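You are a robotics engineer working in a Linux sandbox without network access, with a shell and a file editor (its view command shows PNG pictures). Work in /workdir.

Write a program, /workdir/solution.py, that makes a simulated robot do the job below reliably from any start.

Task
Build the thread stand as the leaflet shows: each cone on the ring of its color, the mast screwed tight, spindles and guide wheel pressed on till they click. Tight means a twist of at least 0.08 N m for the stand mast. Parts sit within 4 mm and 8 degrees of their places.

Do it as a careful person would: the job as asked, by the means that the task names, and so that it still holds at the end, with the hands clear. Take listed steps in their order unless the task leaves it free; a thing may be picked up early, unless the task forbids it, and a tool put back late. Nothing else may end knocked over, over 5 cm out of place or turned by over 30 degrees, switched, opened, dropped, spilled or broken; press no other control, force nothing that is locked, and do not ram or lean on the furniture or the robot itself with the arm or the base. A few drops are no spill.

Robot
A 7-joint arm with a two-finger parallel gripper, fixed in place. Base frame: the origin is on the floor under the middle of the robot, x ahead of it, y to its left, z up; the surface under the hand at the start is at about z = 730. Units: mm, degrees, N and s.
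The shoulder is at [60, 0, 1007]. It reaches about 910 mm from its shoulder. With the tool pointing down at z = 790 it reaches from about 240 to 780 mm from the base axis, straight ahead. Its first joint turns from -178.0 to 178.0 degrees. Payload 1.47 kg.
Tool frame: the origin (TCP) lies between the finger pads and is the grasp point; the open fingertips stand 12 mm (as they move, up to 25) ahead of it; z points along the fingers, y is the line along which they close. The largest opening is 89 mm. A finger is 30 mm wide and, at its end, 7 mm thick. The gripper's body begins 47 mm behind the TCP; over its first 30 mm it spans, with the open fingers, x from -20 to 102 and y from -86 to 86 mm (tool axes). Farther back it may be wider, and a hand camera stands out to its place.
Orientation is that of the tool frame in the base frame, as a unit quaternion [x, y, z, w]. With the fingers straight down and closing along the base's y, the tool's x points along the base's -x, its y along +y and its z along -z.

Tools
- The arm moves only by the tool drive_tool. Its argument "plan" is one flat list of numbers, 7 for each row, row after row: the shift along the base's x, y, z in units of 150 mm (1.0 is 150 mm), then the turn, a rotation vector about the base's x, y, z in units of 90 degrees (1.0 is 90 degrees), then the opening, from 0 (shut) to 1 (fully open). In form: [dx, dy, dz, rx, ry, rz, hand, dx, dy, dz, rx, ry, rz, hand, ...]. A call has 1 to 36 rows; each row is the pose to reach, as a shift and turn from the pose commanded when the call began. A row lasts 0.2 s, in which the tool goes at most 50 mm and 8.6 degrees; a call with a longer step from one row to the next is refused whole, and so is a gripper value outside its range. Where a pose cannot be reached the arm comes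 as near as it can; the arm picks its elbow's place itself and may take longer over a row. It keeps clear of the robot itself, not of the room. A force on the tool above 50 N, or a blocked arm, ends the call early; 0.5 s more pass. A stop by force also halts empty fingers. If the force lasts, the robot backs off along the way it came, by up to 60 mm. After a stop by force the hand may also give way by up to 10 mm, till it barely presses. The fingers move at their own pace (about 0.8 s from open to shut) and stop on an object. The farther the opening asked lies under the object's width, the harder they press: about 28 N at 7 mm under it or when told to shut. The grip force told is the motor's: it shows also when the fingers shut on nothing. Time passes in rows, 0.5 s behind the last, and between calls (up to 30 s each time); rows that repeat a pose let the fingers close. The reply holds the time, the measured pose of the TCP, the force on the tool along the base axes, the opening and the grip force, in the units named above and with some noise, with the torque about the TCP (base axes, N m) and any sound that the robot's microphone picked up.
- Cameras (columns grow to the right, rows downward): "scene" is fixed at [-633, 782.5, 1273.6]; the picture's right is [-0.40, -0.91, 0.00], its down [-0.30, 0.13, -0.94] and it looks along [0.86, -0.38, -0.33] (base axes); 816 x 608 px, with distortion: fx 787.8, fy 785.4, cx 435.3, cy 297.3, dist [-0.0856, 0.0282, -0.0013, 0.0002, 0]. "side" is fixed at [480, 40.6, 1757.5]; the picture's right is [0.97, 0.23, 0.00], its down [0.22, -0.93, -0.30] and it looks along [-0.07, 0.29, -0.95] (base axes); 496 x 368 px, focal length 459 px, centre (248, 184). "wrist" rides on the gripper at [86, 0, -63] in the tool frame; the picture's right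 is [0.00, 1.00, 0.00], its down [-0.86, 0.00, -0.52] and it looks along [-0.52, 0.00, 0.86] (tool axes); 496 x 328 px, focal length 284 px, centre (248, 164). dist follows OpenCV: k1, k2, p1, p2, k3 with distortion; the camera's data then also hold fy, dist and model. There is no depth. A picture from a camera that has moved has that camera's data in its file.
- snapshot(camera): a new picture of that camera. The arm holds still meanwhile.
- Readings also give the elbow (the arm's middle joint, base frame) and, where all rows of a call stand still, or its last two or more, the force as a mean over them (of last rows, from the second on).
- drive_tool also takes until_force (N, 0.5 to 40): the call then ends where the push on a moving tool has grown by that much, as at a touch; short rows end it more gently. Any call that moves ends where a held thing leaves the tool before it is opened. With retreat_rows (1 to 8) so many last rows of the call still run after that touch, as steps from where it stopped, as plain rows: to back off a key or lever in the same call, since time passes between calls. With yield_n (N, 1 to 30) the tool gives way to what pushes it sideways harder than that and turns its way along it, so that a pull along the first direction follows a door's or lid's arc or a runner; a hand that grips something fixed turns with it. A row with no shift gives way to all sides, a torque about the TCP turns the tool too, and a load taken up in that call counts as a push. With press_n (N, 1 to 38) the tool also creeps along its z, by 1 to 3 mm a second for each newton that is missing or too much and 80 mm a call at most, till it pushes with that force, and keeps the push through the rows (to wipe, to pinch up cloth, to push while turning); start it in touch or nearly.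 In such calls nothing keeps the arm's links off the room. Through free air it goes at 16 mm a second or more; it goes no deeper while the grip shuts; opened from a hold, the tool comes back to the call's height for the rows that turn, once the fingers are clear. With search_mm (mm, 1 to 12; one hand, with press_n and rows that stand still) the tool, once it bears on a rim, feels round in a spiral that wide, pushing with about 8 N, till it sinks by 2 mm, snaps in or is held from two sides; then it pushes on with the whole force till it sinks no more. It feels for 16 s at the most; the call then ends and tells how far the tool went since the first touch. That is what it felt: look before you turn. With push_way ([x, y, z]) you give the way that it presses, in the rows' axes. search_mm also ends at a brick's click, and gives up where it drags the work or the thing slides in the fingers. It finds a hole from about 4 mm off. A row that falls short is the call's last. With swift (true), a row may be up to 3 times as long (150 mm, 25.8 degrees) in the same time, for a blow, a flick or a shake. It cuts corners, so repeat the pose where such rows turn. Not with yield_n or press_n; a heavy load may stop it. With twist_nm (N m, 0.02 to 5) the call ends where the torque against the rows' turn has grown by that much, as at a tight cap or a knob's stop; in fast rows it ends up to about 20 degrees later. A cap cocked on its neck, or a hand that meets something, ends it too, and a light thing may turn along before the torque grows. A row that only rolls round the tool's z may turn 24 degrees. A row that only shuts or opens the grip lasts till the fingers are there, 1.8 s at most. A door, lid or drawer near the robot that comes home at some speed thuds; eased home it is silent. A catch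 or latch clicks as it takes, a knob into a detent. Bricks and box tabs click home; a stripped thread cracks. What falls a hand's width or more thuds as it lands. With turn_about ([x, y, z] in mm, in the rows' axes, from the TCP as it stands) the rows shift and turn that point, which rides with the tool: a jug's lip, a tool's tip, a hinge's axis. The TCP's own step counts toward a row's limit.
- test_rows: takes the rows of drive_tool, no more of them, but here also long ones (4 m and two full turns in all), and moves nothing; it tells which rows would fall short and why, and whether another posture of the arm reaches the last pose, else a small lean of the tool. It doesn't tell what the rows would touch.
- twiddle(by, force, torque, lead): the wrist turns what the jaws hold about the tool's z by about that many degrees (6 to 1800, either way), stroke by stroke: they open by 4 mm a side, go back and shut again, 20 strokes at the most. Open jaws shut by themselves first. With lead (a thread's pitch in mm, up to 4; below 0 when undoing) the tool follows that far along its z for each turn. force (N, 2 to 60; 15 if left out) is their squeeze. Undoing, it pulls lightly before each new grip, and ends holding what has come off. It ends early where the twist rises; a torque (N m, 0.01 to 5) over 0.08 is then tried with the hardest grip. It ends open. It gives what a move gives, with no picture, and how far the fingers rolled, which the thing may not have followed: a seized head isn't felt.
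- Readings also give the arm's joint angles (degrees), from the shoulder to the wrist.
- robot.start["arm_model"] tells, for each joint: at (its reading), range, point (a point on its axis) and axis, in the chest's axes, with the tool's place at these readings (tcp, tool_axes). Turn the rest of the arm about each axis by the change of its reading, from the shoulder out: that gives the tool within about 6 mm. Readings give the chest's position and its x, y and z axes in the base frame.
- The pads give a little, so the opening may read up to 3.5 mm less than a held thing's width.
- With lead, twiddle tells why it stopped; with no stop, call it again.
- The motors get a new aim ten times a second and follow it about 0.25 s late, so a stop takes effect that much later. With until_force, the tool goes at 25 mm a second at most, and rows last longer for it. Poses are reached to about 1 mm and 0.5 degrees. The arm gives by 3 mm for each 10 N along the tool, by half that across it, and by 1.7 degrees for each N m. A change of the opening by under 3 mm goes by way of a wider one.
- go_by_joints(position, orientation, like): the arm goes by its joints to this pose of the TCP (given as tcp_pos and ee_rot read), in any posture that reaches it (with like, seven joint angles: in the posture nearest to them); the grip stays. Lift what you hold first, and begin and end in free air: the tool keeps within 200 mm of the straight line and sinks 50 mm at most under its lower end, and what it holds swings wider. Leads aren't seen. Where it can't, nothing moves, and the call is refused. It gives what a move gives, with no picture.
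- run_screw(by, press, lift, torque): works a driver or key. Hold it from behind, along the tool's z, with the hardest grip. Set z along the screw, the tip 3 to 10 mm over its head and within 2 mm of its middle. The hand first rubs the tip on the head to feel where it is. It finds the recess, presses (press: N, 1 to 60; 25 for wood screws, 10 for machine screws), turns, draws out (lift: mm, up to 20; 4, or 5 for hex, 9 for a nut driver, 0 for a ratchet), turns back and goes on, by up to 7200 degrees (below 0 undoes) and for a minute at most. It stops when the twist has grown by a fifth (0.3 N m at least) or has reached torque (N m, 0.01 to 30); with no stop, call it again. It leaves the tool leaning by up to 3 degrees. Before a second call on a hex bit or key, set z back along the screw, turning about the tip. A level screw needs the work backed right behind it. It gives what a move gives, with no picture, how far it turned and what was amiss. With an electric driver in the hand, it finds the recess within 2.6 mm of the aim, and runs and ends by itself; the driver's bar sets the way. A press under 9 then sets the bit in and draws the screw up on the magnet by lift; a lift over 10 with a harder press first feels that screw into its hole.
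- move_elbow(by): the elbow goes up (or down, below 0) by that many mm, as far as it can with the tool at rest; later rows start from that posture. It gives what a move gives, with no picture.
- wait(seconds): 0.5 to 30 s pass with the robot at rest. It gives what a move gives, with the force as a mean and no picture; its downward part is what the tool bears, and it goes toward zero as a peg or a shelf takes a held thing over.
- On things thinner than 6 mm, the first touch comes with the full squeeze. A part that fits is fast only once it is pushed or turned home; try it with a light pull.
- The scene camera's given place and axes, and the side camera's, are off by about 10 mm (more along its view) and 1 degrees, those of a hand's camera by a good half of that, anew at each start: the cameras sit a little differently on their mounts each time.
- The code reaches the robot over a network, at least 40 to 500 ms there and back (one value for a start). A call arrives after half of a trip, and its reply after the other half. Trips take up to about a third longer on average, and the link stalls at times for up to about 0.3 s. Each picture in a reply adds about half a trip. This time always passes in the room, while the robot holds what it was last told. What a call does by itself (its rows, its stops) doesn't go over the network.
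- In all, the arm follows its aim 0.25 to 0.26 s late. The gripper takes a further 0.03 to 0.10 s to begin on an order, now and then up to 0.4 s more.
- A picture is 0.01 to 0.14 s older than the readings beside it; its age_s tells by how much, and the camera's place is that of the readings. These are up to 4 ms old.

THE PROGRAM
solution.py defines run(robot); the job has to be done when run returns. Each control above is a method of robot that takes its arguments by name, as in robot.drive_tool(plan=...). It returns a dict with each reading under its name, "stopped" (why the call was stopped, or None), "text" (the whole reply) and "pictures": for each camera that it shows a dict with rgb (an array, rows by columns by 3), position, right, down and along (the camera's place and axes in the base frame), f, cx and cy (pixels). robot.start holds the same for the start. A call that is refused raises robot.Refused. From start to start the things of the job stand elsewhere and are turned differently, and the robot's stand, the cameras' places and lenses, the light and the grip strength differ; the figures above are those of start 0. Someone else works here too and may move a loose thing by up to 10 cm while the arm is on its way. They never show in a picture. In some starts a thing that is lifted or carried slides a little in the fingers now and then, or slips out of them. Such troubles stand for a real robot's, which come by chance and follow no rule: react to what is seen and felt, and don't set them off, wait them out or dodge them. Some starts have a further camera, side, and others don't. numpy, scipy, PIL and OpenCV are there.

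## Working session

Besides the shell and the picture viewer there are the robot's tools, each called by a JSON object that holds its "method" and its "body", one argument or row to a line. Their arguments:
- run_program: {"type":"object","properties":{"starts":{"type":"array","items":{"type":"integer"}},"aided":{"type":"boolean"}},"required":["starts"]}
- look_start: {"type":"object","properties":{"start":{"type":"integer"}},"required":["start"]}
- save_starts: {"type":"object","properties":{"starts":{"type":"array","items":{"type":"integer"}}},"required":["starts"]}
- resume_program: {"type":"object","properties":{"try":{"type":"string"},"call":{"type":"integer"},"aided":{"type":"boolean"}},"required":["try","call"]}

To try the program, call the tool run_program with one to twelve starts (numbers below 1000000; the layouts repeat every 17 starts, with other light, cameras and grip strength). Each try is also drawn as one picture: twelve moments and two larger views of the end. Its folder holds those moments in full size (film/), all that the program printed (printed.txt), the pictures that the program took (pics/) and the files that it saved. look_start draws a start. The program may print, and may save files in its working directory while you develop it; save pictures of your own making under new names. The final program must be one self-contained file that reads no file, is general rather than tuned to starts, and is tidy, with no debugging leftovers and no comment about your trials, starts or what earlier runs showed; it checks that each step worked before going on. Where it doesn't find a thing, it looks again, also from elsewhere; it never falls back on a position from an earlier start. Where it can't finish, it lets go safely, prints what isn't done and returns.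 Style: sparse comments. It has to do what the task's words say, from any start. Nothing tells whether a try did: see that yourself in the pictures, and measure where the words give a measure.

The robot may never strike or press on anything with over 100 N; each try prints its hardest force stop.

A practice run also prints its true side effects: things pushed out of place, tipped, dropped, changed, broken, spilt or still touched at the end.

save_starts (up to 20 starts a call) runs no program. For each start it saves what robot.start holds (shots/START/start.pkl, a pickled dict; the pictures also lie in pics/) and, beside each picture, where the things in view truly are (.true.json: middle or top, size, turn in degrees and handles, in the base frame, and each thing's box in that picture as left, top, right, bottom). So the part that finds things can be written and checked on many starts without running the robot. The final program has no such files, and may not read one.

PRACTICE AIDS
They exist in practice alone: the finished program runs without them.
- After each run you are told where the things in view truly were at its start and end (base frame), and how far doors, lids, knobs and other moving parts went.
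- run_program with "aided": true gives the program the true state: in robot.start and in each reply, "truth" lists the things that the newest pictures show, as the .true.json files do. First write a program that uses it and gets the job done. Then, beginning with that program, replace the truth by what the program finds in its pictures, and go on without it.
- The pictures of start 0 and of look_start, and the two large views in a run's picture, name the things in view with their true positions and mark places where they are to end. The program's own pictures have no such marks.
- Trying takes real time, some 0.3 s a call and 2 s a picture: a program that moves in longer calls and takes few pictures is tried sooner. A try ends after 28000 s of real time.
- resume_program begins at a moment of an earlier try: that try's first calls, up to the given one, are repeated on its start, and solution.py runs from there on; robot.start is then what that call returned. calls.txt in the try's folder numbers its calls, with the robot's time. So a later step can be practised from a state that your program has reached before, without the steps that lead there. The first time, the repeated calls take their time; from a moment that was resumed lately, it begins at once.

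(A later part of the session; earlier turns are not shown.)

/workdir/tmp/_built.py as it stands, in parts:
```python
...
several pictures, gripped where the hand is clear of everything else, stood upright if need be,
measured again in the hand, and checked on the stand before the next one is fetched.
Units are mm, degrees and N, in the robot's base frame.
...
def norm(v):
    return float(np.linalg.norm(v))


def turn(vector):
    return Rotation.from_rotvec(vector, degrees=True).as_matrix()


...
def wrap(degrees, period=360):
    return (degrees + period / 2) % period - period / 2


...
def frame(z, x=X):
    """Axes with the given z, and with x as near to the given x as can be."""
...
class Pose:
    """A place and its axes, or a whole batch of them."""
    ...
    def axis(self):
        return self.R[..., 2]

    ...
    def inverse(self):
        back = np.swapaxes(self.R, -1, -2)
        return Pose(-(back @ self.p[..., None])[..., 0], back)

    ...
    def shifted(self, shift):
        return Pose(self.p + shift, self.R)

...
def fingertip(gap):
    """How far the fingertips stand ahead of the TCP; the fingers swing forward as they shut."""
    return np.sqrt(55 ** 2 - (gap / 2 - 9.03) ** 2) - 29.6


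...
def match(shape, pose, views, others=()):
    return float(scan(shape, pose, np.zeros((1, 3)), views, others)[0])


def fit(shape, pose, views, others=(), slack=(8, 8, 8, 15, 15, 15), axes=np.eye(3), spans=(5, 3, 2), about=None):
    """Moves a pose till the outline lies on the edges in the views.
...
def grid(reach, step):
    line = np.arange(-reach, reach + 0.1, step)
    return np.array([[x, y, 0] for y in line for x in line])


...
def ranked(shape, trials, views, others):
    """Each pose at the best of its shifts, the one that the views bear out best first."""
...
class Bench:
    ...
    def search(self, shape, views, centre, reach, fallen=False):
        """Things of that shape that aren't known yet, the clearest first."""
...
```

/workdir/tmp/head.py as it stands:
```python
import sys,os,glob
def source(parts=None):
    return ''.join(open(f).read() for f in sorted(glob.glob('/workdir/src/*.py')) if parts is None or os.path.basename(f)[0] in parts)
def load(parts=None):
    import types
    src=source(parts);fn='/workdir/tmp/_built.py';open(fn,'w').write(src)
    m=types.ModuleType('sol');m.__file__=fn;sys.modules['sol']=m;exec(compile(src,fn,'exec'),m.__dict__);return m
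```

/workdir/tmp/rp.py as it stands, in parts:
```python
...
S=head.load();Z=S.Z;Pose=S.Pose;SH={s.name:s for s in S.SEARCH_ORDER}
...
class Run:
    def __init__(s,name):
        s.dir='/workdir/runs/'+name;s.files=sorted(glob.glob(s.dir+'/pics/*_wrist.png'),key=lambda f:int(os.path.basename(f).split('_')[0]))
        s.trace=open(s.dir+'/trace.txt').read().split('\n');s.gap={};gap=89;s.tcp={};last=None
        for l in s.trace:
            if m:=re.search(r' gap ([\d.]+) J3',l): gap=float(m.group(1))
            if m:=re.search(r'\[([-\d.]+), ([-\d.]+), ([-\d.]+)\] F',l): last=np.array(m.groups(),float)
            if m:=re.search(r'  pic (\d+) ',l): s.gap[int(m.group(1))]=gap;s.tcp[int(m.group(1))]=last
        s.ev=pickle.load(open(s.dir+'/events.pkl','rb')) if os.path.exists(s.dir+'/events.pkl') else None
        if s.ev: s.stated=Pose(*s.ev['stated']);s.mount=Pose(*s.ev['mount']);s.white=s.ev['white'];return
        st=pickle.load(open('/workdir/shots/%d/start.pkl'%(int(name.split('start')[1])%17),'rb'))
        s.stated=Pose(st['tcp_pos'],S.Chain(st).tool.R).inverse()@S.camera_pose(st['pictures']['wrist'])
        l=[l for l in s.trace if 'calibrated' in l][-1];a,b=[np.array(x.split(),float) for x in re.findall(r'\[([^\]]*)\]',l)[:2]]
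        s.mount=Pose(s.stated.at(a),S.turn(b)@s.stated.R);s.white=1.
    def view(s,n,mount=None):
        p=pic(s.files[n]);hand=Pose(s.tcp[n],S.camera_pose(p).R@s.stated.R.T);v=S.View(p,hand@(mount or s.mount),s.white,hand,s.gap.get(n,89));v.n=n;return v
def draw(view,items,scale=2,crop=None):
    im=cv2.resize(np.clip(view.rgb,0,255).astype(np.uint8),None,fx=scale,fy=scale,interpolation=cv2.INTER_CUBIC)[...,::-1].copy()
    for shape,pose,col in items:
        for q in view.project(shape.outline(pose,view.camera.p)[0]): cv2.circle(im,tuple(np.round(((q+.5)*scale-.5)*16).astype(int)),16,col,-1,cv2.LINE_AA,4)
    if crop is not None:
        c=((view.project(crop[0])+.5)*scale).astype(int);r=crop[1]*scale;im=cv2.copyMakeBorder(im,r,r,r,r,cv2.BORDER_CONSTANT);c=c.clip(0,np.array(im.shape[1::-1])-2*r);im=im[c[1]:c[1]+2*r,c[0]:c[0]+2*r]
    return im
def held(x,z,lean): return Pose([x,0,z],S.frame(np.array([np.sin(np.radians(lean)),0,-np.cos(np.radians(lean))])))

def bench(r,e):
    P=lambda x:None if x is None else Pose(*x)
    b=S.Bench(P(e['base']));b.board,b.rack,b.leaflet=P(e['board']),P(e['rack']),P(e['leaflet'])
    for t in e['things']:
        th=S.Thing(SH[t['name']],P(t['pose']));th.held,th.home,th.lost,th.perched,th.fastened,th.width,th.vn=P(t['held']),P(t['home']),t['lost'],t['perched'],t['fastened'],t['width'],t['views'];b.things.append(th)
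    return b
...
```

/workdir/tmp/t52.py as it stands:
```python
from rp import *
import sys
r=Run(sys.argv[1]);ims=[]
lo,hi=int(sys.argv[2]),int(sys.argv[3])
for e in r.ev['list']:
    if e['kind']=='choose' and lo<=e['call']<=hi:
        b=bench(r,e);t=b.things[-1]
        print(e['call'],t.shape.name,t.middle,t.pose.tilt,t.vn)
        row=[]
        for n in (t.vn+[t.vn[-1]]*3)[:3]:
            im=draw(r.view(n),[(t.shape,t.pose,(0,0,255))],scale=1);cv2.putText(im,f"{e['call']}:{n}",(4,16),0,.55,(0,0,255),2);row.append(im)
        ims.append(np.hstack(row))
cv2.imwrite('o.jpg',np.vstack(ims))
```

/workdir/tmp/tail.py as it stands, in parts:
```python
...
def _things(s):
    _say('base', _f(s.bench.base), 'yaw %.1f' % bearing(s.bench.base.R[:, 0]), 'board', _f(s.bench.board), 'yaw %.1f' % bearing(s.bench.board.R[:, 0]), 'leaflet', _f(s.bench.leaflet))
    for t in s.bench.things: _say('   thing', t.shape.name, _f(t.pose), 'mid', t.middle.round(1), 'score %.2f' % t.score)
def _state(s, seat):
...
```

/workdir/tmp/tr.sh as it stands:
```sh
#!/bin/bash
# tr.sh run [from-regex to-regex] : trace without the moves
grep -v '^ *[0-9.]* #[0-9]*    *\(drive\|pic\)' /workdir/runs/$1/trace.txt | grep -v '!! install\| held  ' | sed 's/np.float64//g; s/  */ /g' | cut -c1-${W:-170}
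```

View /workdir/tmp/o.jpg

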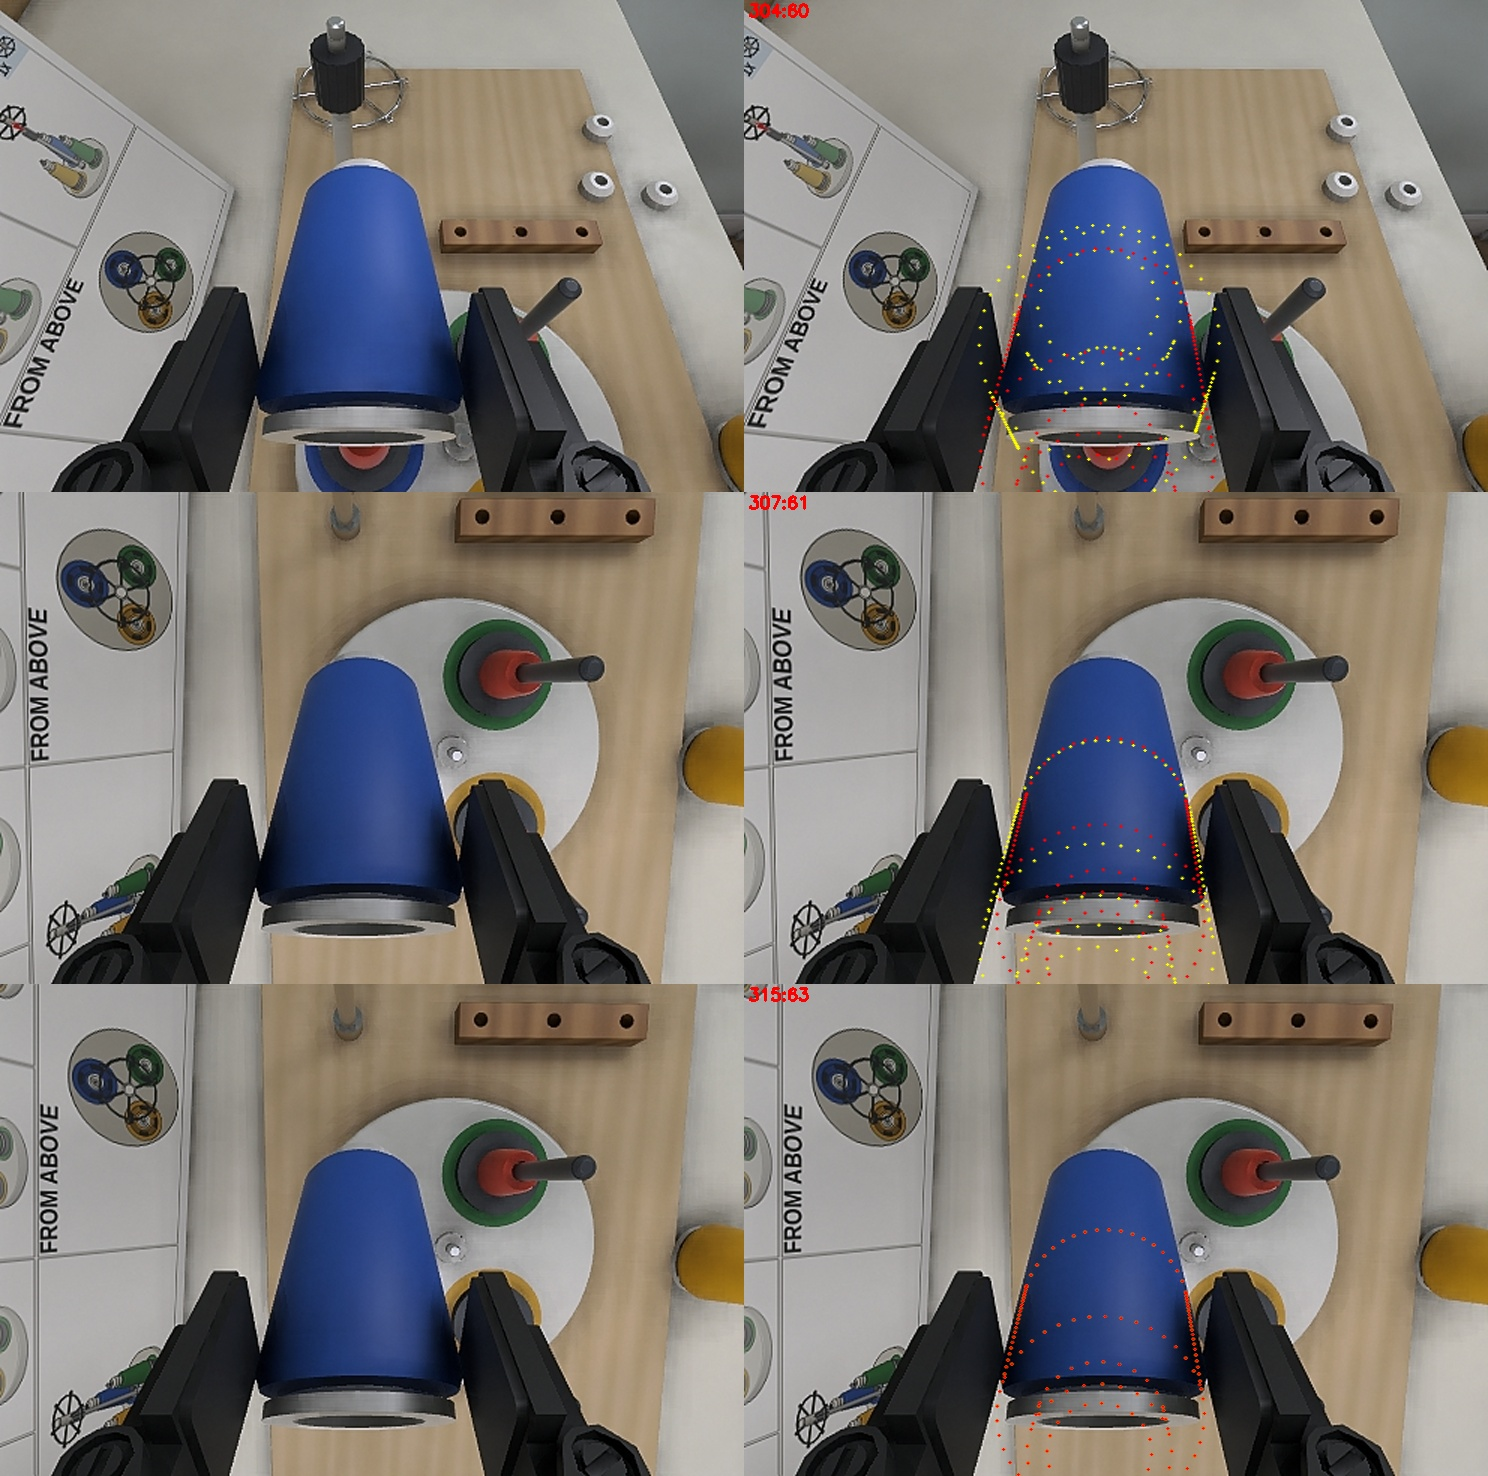

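```bash
cd /workdir/tmp; export OMP_NUM_THREADS=1 OPENBLAS_NUM_THREADS=1; cat > t57.py <<'E'
from rp import *
import sys,collections
sc=collections.defaultdict(list)
for name in sorted(os.path.basename(d) for p in sys.argv[1:] for d in glob.glob('/workdir/runs/'+p+'*')):
    if not os.path.exists('/workdir/runs/'+name+'/events.pkl'): continue
    r=Run(name);ev=r.ev['list'];last=None
    for i,e in enumerate(ev[:-1]):
        if e['kind']!='measure' or (name=='028_start91' and 310<e['call']<1900): continue
        t=bench(r,e).things[e['index']];v=r.view(e['pic']+1)
        ms=[l for l in r.trace if re.search(r'#%d measured'%(e['call']+1),l)]
        if not ms: continue
        x,y,z,lean=map(float,re.findall(r'-?[\d.]+',ms[0].split('measured')[1]))
        h=held(x,z,lean).shifted([0,y,0])
        if t.shape is S.WHEEL: h=Pose(h.p,S.frame(h.axis,t.held.R[:,0]))
        s=S.match(t.shape,v.hand@h,[v]);l0=np.degrees(np.arctan2(t.held.axis[0],-t.held.axis[2]))
        sc[t.shape.name.replace('blue ','').replace('gold ','').replace('green ','')].append((s,name[:3]+':'+name[9:],e['call'],round(l0)))
        if abs(S.wrap(lean-l0))>6 or S.norm(h.p-t.held.p)>6 or ('cone' in t.shape.name and 'holder' not in t.shape.name and abs(l0)>30): print(name,e['call'],t.shape.name,t.held.p,round(l0),'->',h.p,lean,'score %.2f'%s,'gap',t.width,v.gap)
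for k,v in sc.items(): print(k,len(v),'median %.2f'%np.median([x[0] for x in v]),['%.2f %s #%d %d'%x for x in sorted(v)[:6]])
E
python3 t57.py 024 025 026 027 028
```

```text
024_start56 237 blue cone [ 4.7 -0.  35.1] -45 -> [ 4.8 -0.1 31.9] -49.1 score 0.41 gap 53.7 53.7
024_start57 267 blue cone [-36.2   0.   29.6] 60 -> [-36.4  -0.1  29.9] 59.9 score 0.62 gap 51.9 51.9
024_start57 334 gold cone [-42.1   0.   20.2] 90 -> [-41.8  -0.4  20.6] 89.7 score 0.58 gap 51.3 51.3
024_start58 266 green cone [-19.   0.  30.] 60 -> [-19.2   0.   30.2] 59.9 score 0.35 gap 54.7 54.7
024_start59 259 green cone [20.6 -0.   4.2] -115 -> [20.1  0.3  4.5] -115.0 score 0.48 gap 55.1 55.1
024_start59 275 green cone [27.  -0.  29.9] -60 -> [29.8 -1.2 26.3] -64.2 score 0.28 gap 54.5 54.5
024_start59 385 mast [  0.1  -0.  175.8] 0 -> [  4.5  -0.2 184.7] -1.6 score 0.32 gap 24.8 24.8
024_start59 388 mast [  4.5  -0.2 184.7] -2 -> [  1.3  -0.3 195. ] -0.0 score 0.54 gap 24.8 24.8
024_start60 270 gold cone [-41.3   0.   56.6] 45 -> [-41.4  -0.5  56.2] 45.7 score 0.78 gap 45.6 45.6
024_start61 266 gold cone [-30.6  -0.   67.9] 30 -> [-30.3  -0.5  68.2] 30.3 score 0.52 gap 44.4 44.4
024_start62 283 green cone [-29.7   0.   59.3] 30 -> [-29.1  -0.1  59.7] 29.8 score 0.46 gap 46.7 46.7
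025_start64 227 blue cone [55.4 -0.  24.4] -75 -> [54.8 -0.1 25.8] -73.5 score 0.45 gap 47.7 47.0
025_start65 291 gold cone [-41.8  -0.   57.4] 45 -> [-41.5   0.   57.1] 45.2 score 0.54 gap 45.6 45.6
025_start66 234 blue cone [-41.5   0.   56.4] 45 -> [-40.7   0.4  56.8] 44.3 score 0.59 gap 45.7 45.7
025_start71 231 blue cone [16.8  0.   5.2] -130 -> [17.5  0.   5.4] -130.1 score 0.54 gap 55.2 55.2
025_start71 247 blue cone [49.3  0.  44.9] -60 -> [49.2  0.2 47.2] -57.0 score 0.43 gap 47.0 47.0
026_start72 235 cone holder [ 4.1  0.  41.2] -30 -> [ 3.7  0.4 43.5] -36.2 score 0.57 gap 26.9 26.9
027_start80 425 green cone [15.2 -0.  29.8] -45 -> [15.2  0.  29.8] -45.0 score 0.23 gap 55.5 55.5
027_start81 301 blue cone [56.9 -0.  23.3] -75 -> [56.9  0.2 23.2] -75.0 score 0.32 gap 46.7 46.7
027_start82 363 gold cone [-41.   -0.   57.9] 45 -> [-41.1  -0.2  58.1] 45.3 score 0.59 gap 44.9 44.9
027_start83 243 blue cone [-42.1   0.   57.3] 45 -> [-42.4   0.2  57.3] 45.5 score 0.78 gap 45.3 45.3
027_start85 390 gold cone [-56.5   0.   24.8] 75 -> [-56.1   0.4  25.4] 74.6 score 0.55 gap 47.0 47.0
027_start87 153 spindle [60.3 -0.  23. ] -90 -> [59.6  0.2  0.9] -103.7 score 0.50 gap 9.4 9.4
028_start82 348 gold cone [-41.5  -0.   56. ] 45 -> [-41.7  -0.2  55.5] 45.4 score 0.54 gap 46.1 46.1
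028_start83 369 blue cone [-41.3   0.   61.9] 45 -> [-42.   -0.7  60.9] 46.2 score 0.60 gap 43.7 43.7
028_start83 429 gold cone [-40.9  -0.   26.4] 75 -> [-40.5  -0.2  26.8] 74.6 score 0.60 gap 51.5 51.5
028_start87 367 gold cone [ 8.6 -0.  13.8] -105 -> [ 9.2  0.  13.6] -105.0 score 0.52 gap 55.9 55.9
028_start87 395 gold cone [29.2 -0.  45.1] -45 -> [28.8 -0.3 46.1] -44.0 score 0.45 gap 50.1 49.4
028_start88 264 blue cone [17.5  0.   3.2] -130 -> [17.3 -0.1  3.5] -129.7 score 0.55 gap 55.5 55.5
028_start88 282 blue cone [50.1 -0.  44.7] -60 -> [49.3  0.  43.8] -61.0 score 0.44 gap 47.4 47.4
028_start90 374 blue cone [-41.    0.   25.9] 75 -> [-43.7  -0.2   7.4] 90.1 score 0.33 gap 50.8 50.8
028_start90 377 blue cone [-43.7  -0.2   7.4] 90 -> [-43.7  -0.2   7.5] 90.1 score 0.30 gap 50.8 50.8
028_start91 304 blue cone [-35.8   0.   29.3] 60 -> [-22.7  -0.4  48.9] 24.9 score 0.21 gap 52.4 54.2
028_start91 1912 blue cone [10.9 -0.  21. ] -90 -> [10.9  0.  20.7] -89.6 score 0.59 gap 55.4 55.4
028_start91 1929 blue cone [41.4 -0.  56.9] -45 -> [41.5 -0.2 56.5] -45.5 score 0.55 gap 45.8 45.8
028_start91 1982 gold cone [-0.5 -0.  67.6] 0 -> [-2.1  0.  75.1] 0.3 score 0.54 gap 46.5 44.3
spindle 108 median 0.61 ['0.40 028:89 #95 30', '0.44 027:87 #157 -104', '0.48 027:87 #82 0', '0.49 027:85 #80 0', '0.50 028:88 #81 0', '0.50 028:84 #153 -60']
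felt pad 107 median 0.60 ['0.43 027:83 #171 0', '0.43 025:69 #158 0', '0.46 026:72 #165 -45', '0.48 024:59 #140 0', '0.50 024:59 #123 0', '0.50 024:61 #147 0']
cone holder 111 median 0.63 ['0.42 024:57 #246 29', '0.43 024:57 #243 30', '0.53 024:59 #218 -90', '0.55 028:82 #285 60', '0.55 027:85 #233 0', '0.55 028:87 #212 15']
cone 116 median 0.53 ['0.21 028:91 #304 60', '0.22 028:91 #307 25', '0.23 027:80 #425 -45', '0.28 024:59 #275 -60', '0.30 028:90 #377 90', '0.32 027:81 #301 -75']
retainer 110 median 0.55 ['0.30 028:82 #409 -45', '0.41 027:85 #444 -120', '0.42 028:90 #480 -45', '0.44 027:82 #450 -30', '0.44 025:65 #352 -30', '0.44 025:69 #349 -30']
mast 42 median 0.50 ['0.32 024:59 #385 0', '0.33 027:82 #527 90', '0.41 028:90 #99 0', '0.43 027:86 #388 0', '0.43 028:88 #427 0', '0.44 028:87 #567 15']
guide wheel 33 median 0.48 ['0.38 027:80 #586 0', '0.40 024:60 #360 0', '0.43 024:62 #397 0', '0.44 024:59 #414 0', '0.45 025:67 #403 0', '0.45 027:86 #407 0']
```

```bash
cd /workdir/tmp; export OMP_NUM_THREADS=1 OPENBLAS_NUM_THREADS=1; cat > t58.py <<'E'
from rp import *
import sys,time
Y=S.Y;ims=[]
for a in sys.argv[1:]:
    name,c=a.split(':');r=Run(name);ev=r.ev['list'];c=int(c)
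    i=[i for i,e in enumerate(ev) if e['kind']=='measure' and e['call']>=c][0];e=ev[i]
    t=bench(r,e).things[e['index']];v=r.view(e['pic']+1);t2=bench(r,ev[i+1]).things[e['index']];sh=t.shape;hand=v.hand
    t0=time.time();grip=Z*(S.fingertip(v.gap)-15)
    reach=sh.size//3*3+9;shifts=S.grid(reach,3)[:,[0,2,1]]@hand.R.T
    tr=[(hand@Pose(grip-S.turn(Y*p)@sh.middle,S.turn(Y*p)),shifts) for p in range(0,360,6)]
    ps=[S.fit(sh,p,[v],slack=(3,.5,3,.4,6,15),axes=hand.R) for p in S.ranked(sh,tr,[v],())[:3]]
    sc=[S.match(sh,p,[v]) for p in ps];p=ps[np.argmax(sc)];h=hand.inverse()@p
    L=lambda h:round(np.degrees(np.arctan2(h.axis[0],-h.axis[2])))
    print(a,'old',t2.held.p,L(t2.held),'%.2f'%S.match(sh,hand@t2.held,[v]),'new',h.p,L(h),np.round(sc,2).tolist(),'%.1fs'%(time.time()-t0))
    im=draw(v,[(sh,hand@t2.held,(0,255,255)),(sh,p,(0,0,255))],scale=1.0);cv2.putText(im,a[4:],(4,16),0,.55,(0,0,255),2);ims.append(im)
while len(ims)%3: ims.append(ims[0]*0)
cv2.imwrite('o.jpg',np.vstack([np.hstack(ims[i:i+3]) for i in range(0,len(ims),3)]))
E
python3 t58.py 028_start91:304 028_start91:315 027_start80:425 024_start59:275 028_start90:374 027_start81:301 024_start58:266 028_start82:409 024_start56:237
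```

```text
028_start91:304 old [-22.7  -0.4  48.9] 25 0.21 new [-25.7  -0.2   9. ] 150 [0.32, 0.56, 0.3] 1.1s
028_start91:315 old [-26.7  -0.   56.8] 25 0.14 new [-26.8  -0.1   8.5] 148 [0.36, 0.48, 0.27] 0.7s
027_start80:425 old [15.2 -0.  29.8] -45 0.23 new [-34.6  -0.6 -22.2] 117 [0.43, 0.34, 0.35] 1.0s
024_start59:275 old [29.8 -1.2 26.3] -64 0.29 new [41.3  0.1 10.4] -66 [0.25, 0.22, 0.24] 0.7s
028_start90:374 old [-43.7  -0.2   7.4] 90 0.34 new [-43.8  -0.2   7.5] 90 [0.61, 0.34, 0.34] 0.7s
027_start81:301 old [56.9  0.2 23.2] -75 0.32 new [-31.5   0.    5.1] 107 [0.14, 0.2, 0.33] 0.7s
024_start58:266 old [-19.2  -0.   30.2] 60 0.37 new [28.7 -1.6 30.1] -18 [0.35, 0.38, 0.2] 0.7s
028_start82:409 old [13.7 -0.4 27.2] -44 0.30 new [27.5 -0.  -4.7] -31 [0.51, 0.19, 0.47] 0.2s
024_start56:237 old [ 4.8 -0.1 31.9] -49 0.41 new [-12.4   0.   57.7] -45 [0.3, 0.28, 0.16] 0.7s
```

View /workdir/tmp/o.jpg

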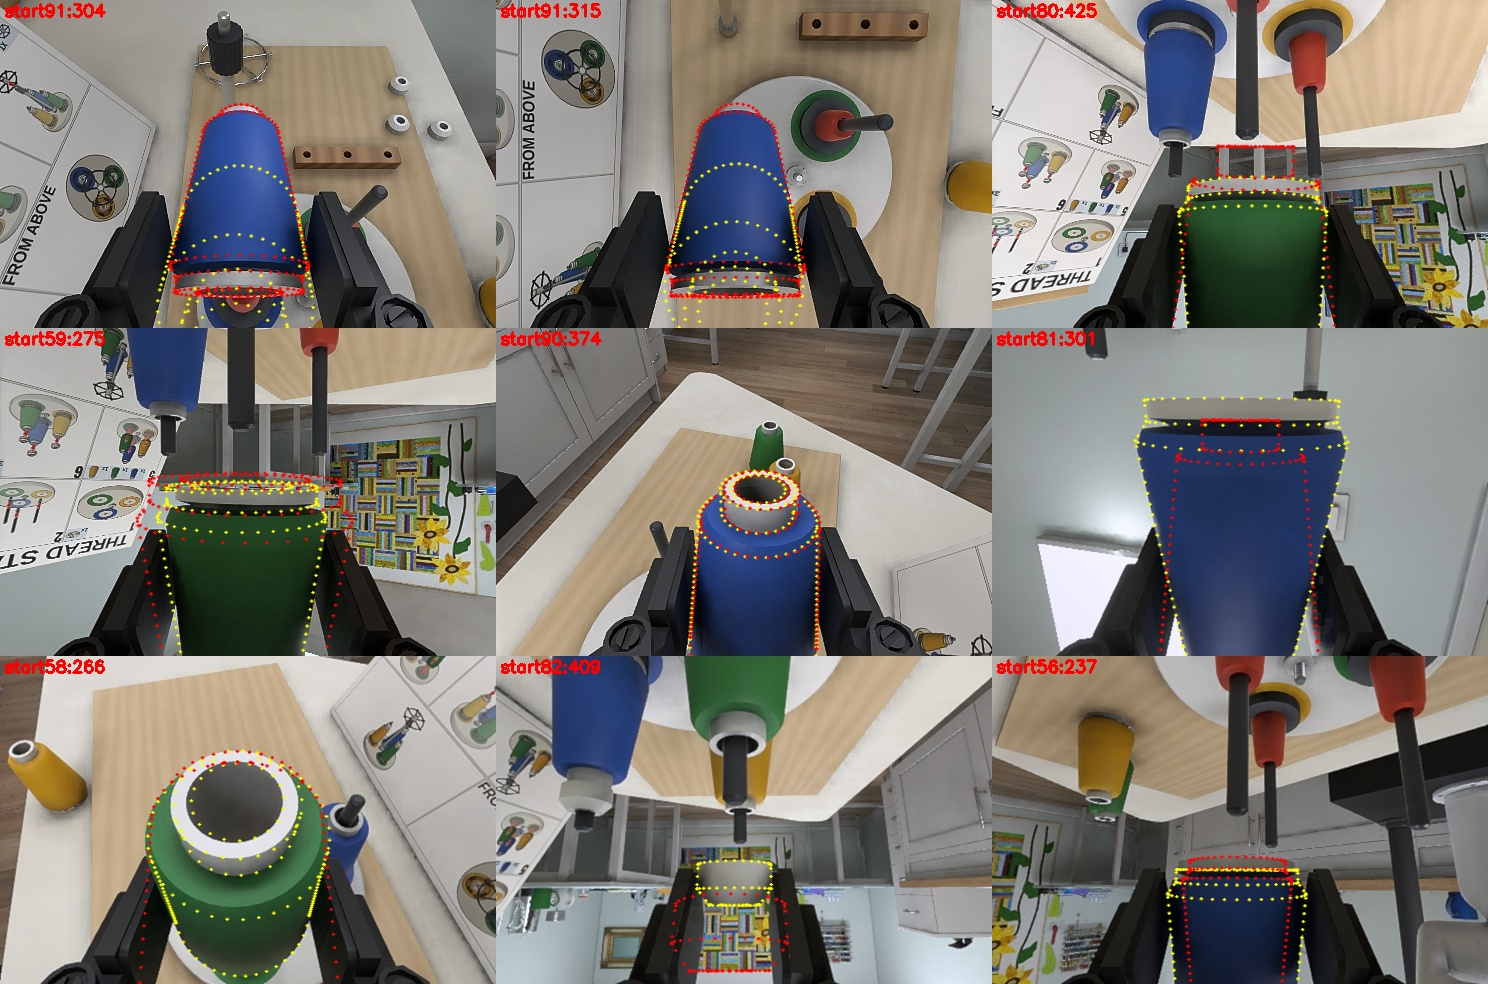

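```bash
cd /workdir; W=170 tmp/tr.sh 028_start82 | awk '/install 16 /{p=1} p' | grep -v '!! \(fetch\|install\)\|==== \|LOST' | uniq | head -50; echo;  W=170 tmp/tr.sh 028_start84 | awk '/install 14 /{p=1} /install 15 /{p=0} p' | grep -v '!! \(fetch\|install\)\|==== \|LOST' | uniq | head -50; cd tmp; python3 t52.py 028_start82 520 600
```

```text
1173.1 #503 inspected guide wheel [614.0 319.0 741.0] tilt 0.0@-28 mid [614. 319. 753.]
1186.3 #510 picked guide wheel cost 1.4 width 21.6 gap 22.0 tool tilt 0 [0.4 -0.0 36.4] lean 0.1
1186.3 #513 DROPPED guide wheel row 14 of 15 [334.2, 477.8, 1014.2] 0.1
1226.2 #530 RELOCATED base [335.8 477.5 761.0] tilt 0.0@0 yaw 44.9
1226.2 #530 confirm False lift 0.6 lost True
1226.2 #530 installed False
1243.3 #539 identify ['guide wheel'] {} False [('retainer', '[279.8 492.6 856.0] tilt 0.0@0', np.float32(0.81))]
1243.3 #539 identify ['guide wheel'] {} True [('guide wheel', '[471.4 431.2 764.4] tilt 178.7@-8', (0.33))]
1272.3 #545 !! choose Setback the fingers can't get round the guide wheel
1291.7 #555 identify ['guide wheel'] {} True [('guide wheel', '[476.0 434.7 741.0] tilt 0.0@66', 0.41)]
1296.8 #558 !! inspect Setback the guide wheel isn't where it was
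1315.6 #568 identify ['guide wheel'] {} True [('guide wheel', '[476.0 434.6 741.0] tilt 0.0@86', 0.42)]
1320.7 #571 !! inspect Setback the guide wheel isn't where it was
1339.5 #581 identify ['guide wheel'] {} True [('guide wheel', '[476.2 434.3 741.0] tilt 0.0@96', 0.4)]
1345.1 #584 !! inspect Setback the guide wheel isn't where it was
1363.7 #594 identify ['guide wheel'] {} True [('guide wheel', '[475.9 434.6 741.0] tilt 0.0@63', 0.43)]
1369.4 #597 !! inspect Setback the guide wheel isn't where it was
1387.2 #607 identify ['guide wheel'] {} True [('guide wheel', '[475.9 434.5 741.0] tilt 0.0@74', 0.43)]
1392.4 #610 !! inspect Setback the guide wheel isn't where it was
1410.7 #620 identify ['guide wheel'] {} True [('guide wheel', '[476.0 434.5 741.0] tilt 0.0@87', 0.41)]
1416.5 #623 !! inspect Setback the guide wheel isn't where it was
1434.4 #633 identify ['guide wheel'] {} True [('guide wheel', '[475.8 434.6 741.0] tilt 0.0@90', 0.42)]
1439.5 #636 !! inspect Setback the guide wheel isn't where it was
1458.0 #646 identify ['guide wheel'] {} True [('guide wheel', '[475.8 434.5 758.7] tilt 2.7@89', (0.49))]
1463.7 #649 inspected guide wheel [476.2 434.5 759.2] tilt 0.7@-40 mid [476.3 434.4 771.2]
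1474.7 #654 !! pick Setback the fingers didn't get hold of the guide wheel
1490.6 #664 identify ['guide wheel'] {} True [('guide wheel', '[476.3 434.6 741.0] tilt 0.0@152', 0.43)]
1496.1 #667 !! inspect Setback the guide wheel isn't where it was
1514.3 #677 identify ['guide wheel'] {} True [('guide wheel', '[476.1 434.5 741.0] tilt 0.0@87', 0.42)]
1520.6 #680 !! inspect Setback the guide wheel isn't where it was
1540.7 #690 identify ['guide wheel'] {} True [('guide wheel', '[476.0 434.6 741.0] tilt 0.0@59', 0.42)]
1546.9 #693 !! inspect Setback the guide wheel isn't where it was
1566.7 #703 identify ['guide wheel'] {} True [('guide wheel', '[475.9 434.6 741.0] tilt 0.0@69', 0.42)]
1572.9 #706 !! inspect Setback the guide wheel isn't where it was
1590.8 #716 identify ['guide wheel'] {} True [('guide wheel', '[475.7 434.5 758.5] tilt 2.6@87', (0.48))]
1596.7 #719 inspected guide wheel [476.5 434.7 760.0] tilt 0.7@-57 mid [476.6 434.5 772. ]
1607.8 #724 !! pick Setback the fingers didn't get hold of the guide wheel
1625.8 #734 identify ['guide wheel'] {} True [('guide wheel', '[476.2 434.5 741.0] tilt 0.0@96', 0.43)]
1630.6 #737 !! inspect Setback the guide wheel isn't where it was
1649.6 #747 identify ['guide wheel'] {} True [('guide wheel', '[476.2 434.1 741.0] tilt 0.0@80', 0.42)]
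1655.6 #750 !! inspect Setback the guide wheel isn't where it was
1673.4 #760 identify ['guide wheel'] {} True [('guide wheel', '[476.0 434.6 741.0] tilt 0.0@109', 0.42)]
1678.8 #763 !! inspect Setback the guide wheel isn't where it was
1684.6 #765 cpu 228.867703433

 782.0 #478 go_by 0 assume<unwind<travel<fetch [559.1, -53.6, 1176.4] F [1.4, 0.4, 0.1] gap 44.9 J3 0 J7 0 
 786.9 #481 inspected retainer [601.0 -277.2 741.0] tilt 0.0@-89 mid [ 601. -277.2 748. ]
 797.7 #488 picked retainer cost 4.0 width 26.6 gap 26.8 tool tilt 0 [-10.5 0.0 27.8] lean 0.2
 797.7 #491 DROPPED retainer row 14 of 18 [497.2, -12.0, 991.5] 0.0
 829.5 #508 RELOCATED base [525.2 -50.0 761.0] tilt 0.0@0 yaw -0.0
 829.5 #508 confirm False lift -3.3 lost True
 829.5 #508 installed False
 842.7 #517 identify ['retainer'] {} True [('retainer', '[526.4 -32.3 763.6] tilt 11.9@65', (0.57))]
 877.6 #523 !! choose Setback the fingers can't get round the retainer
 891.8 #533 identify ['retainer'] {} True [('retainer', '[525.8 -30.1 763.4] tilt 9.6@88', (0.64))]
 932.6 #539 !! choose Setback the fingers can't get round the retainer
 946.7 #547 go_by 0 assume<unwind<travel<look [559.6, -53.6, 1176.0] F [0.2, 0.7, 0.3] gap 0.0 J3 0 J7 0 
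 953.8 #553 identify ['retainer'] {} True [('retainer', '[522.8 -31.0 763.4] tilt 9.5@102', (0.62))]
 995.2 #559 !! choose Setback the fingers can't get round the retainer
1009.5 #569 identify ['retainer'] {} True [('retainer', '[523.0 -30.5 763.5] tilt 9.9@106', (0.61))]
1049.0 #575 !! choose Setback the fingers can't get round the retainer
1063.4 #583 go_by 0 assume<unwind<travel<look [559.7, -53.5, 1175.9] F [-0.1, -0.4, -0.4] gap 0.0 J3 0 J7 0 
1070.5 #589 identify ['retainer'] {} True [('retainer', '[523.0 -30.2 763.1] tilt 10.0@96', (0.63))]
1111.5 #595 !! choose Setback the fingers can't get round the retainer
1125.6 #605 identify ['retainer'] {} True [('retainer', '[524.7 -28.5 763.1] tilt 9.4@94', (0.63))]
1166.1 #611 !! choose Setback the fingers can't get round the retainer
1180.4 #619 go_by 0 assume<unwind<travel<look [559.4, -54.3, 1175.9] F [-0.5, 0.0, -0.5] gap 0.0 J3 1 J7 0 
1187.5 #625 identify ['retainer'] {} True [('retainer', '[527.1 -25.1 761.0] tilt 0.0@72', np.float32(0.65))]
1229.6 #631 !! choose Setback the fingers can't get round the retainer
1243.4 #641 identify ['retainer'] {} True [('retainer', '[536.6 -11.7 761.0] tilt 0.0@91', np.float32(0.63))]
1284.0 #647 !! choose Setback the fingers can't get round the retainer
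1297.4 #655 go_by 0 assume<unwind<travel<look [559.8, -53.5, 1175.8] F [0.7, 0.3, 0.5] gap 0.0 J3 0 J7 0 
1304.4 #661 identify ['retainer'] {} True [('retainer', '[543.9 -9.5 761.0] tilt 0.0@96', np.float32(0.66))]
1345.2 #667 !! choose Setback the fingers can't get round the retainer
1360.2 #677 identify ['retainer'] {} True [('retainer', '[544.1 -6.4 761.0] tilt 0.0@103', np.float32(0.65))]
1403.5 #683 !! choose Setback the fingers can't get round the retainer
1418.4 #691 go_by 0 assume<unwind<travel<look [559.3, -53.5, 1176.3] F [-1.1, 1.2, -0.9] gap 0.0 J3 0 J7 0 
1425.5 #697 identify ['retainer'] {} True [('retainer', '[533.1 31.2 761.0] tilt 0.0@-142', np.float32(0.62))]
1436.2 #700 inspected retainer [532.7 31.3 761.0] tilt 0.0@58 mid [532.7 31.3 768. ]
1447.6 #706 picked retainer cost 8.0 width 26.6 gap 26.8 tool tilt 15 [1.6 0.0 29.8] lean -14.8
1450.7 #709 measured [1.6 -0.1 29.7] lean -14.4
1459.0 #715 confirm True lift 0.5 lost False
1459.0 #715 installed True
539 guide wheel [471.7 431.2 752.4] 178.7097113516063 [92, 93]
555 guide wheel [476.  434.7 753. ] 1.9299817184270054e-05 [95, 97, 96]
568 guide wheel [476.  434.6 753. ] 4.56988275870594e-05 [99, 101, 100]
581 guide wheel [476.2 434.3 753. ] 5.3454685491661766e-05 [103, 105, 104]
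594 guide wheel [475.9 434.6 753. ] 1.5881107829924093e-05 [107, 109, 108]
```

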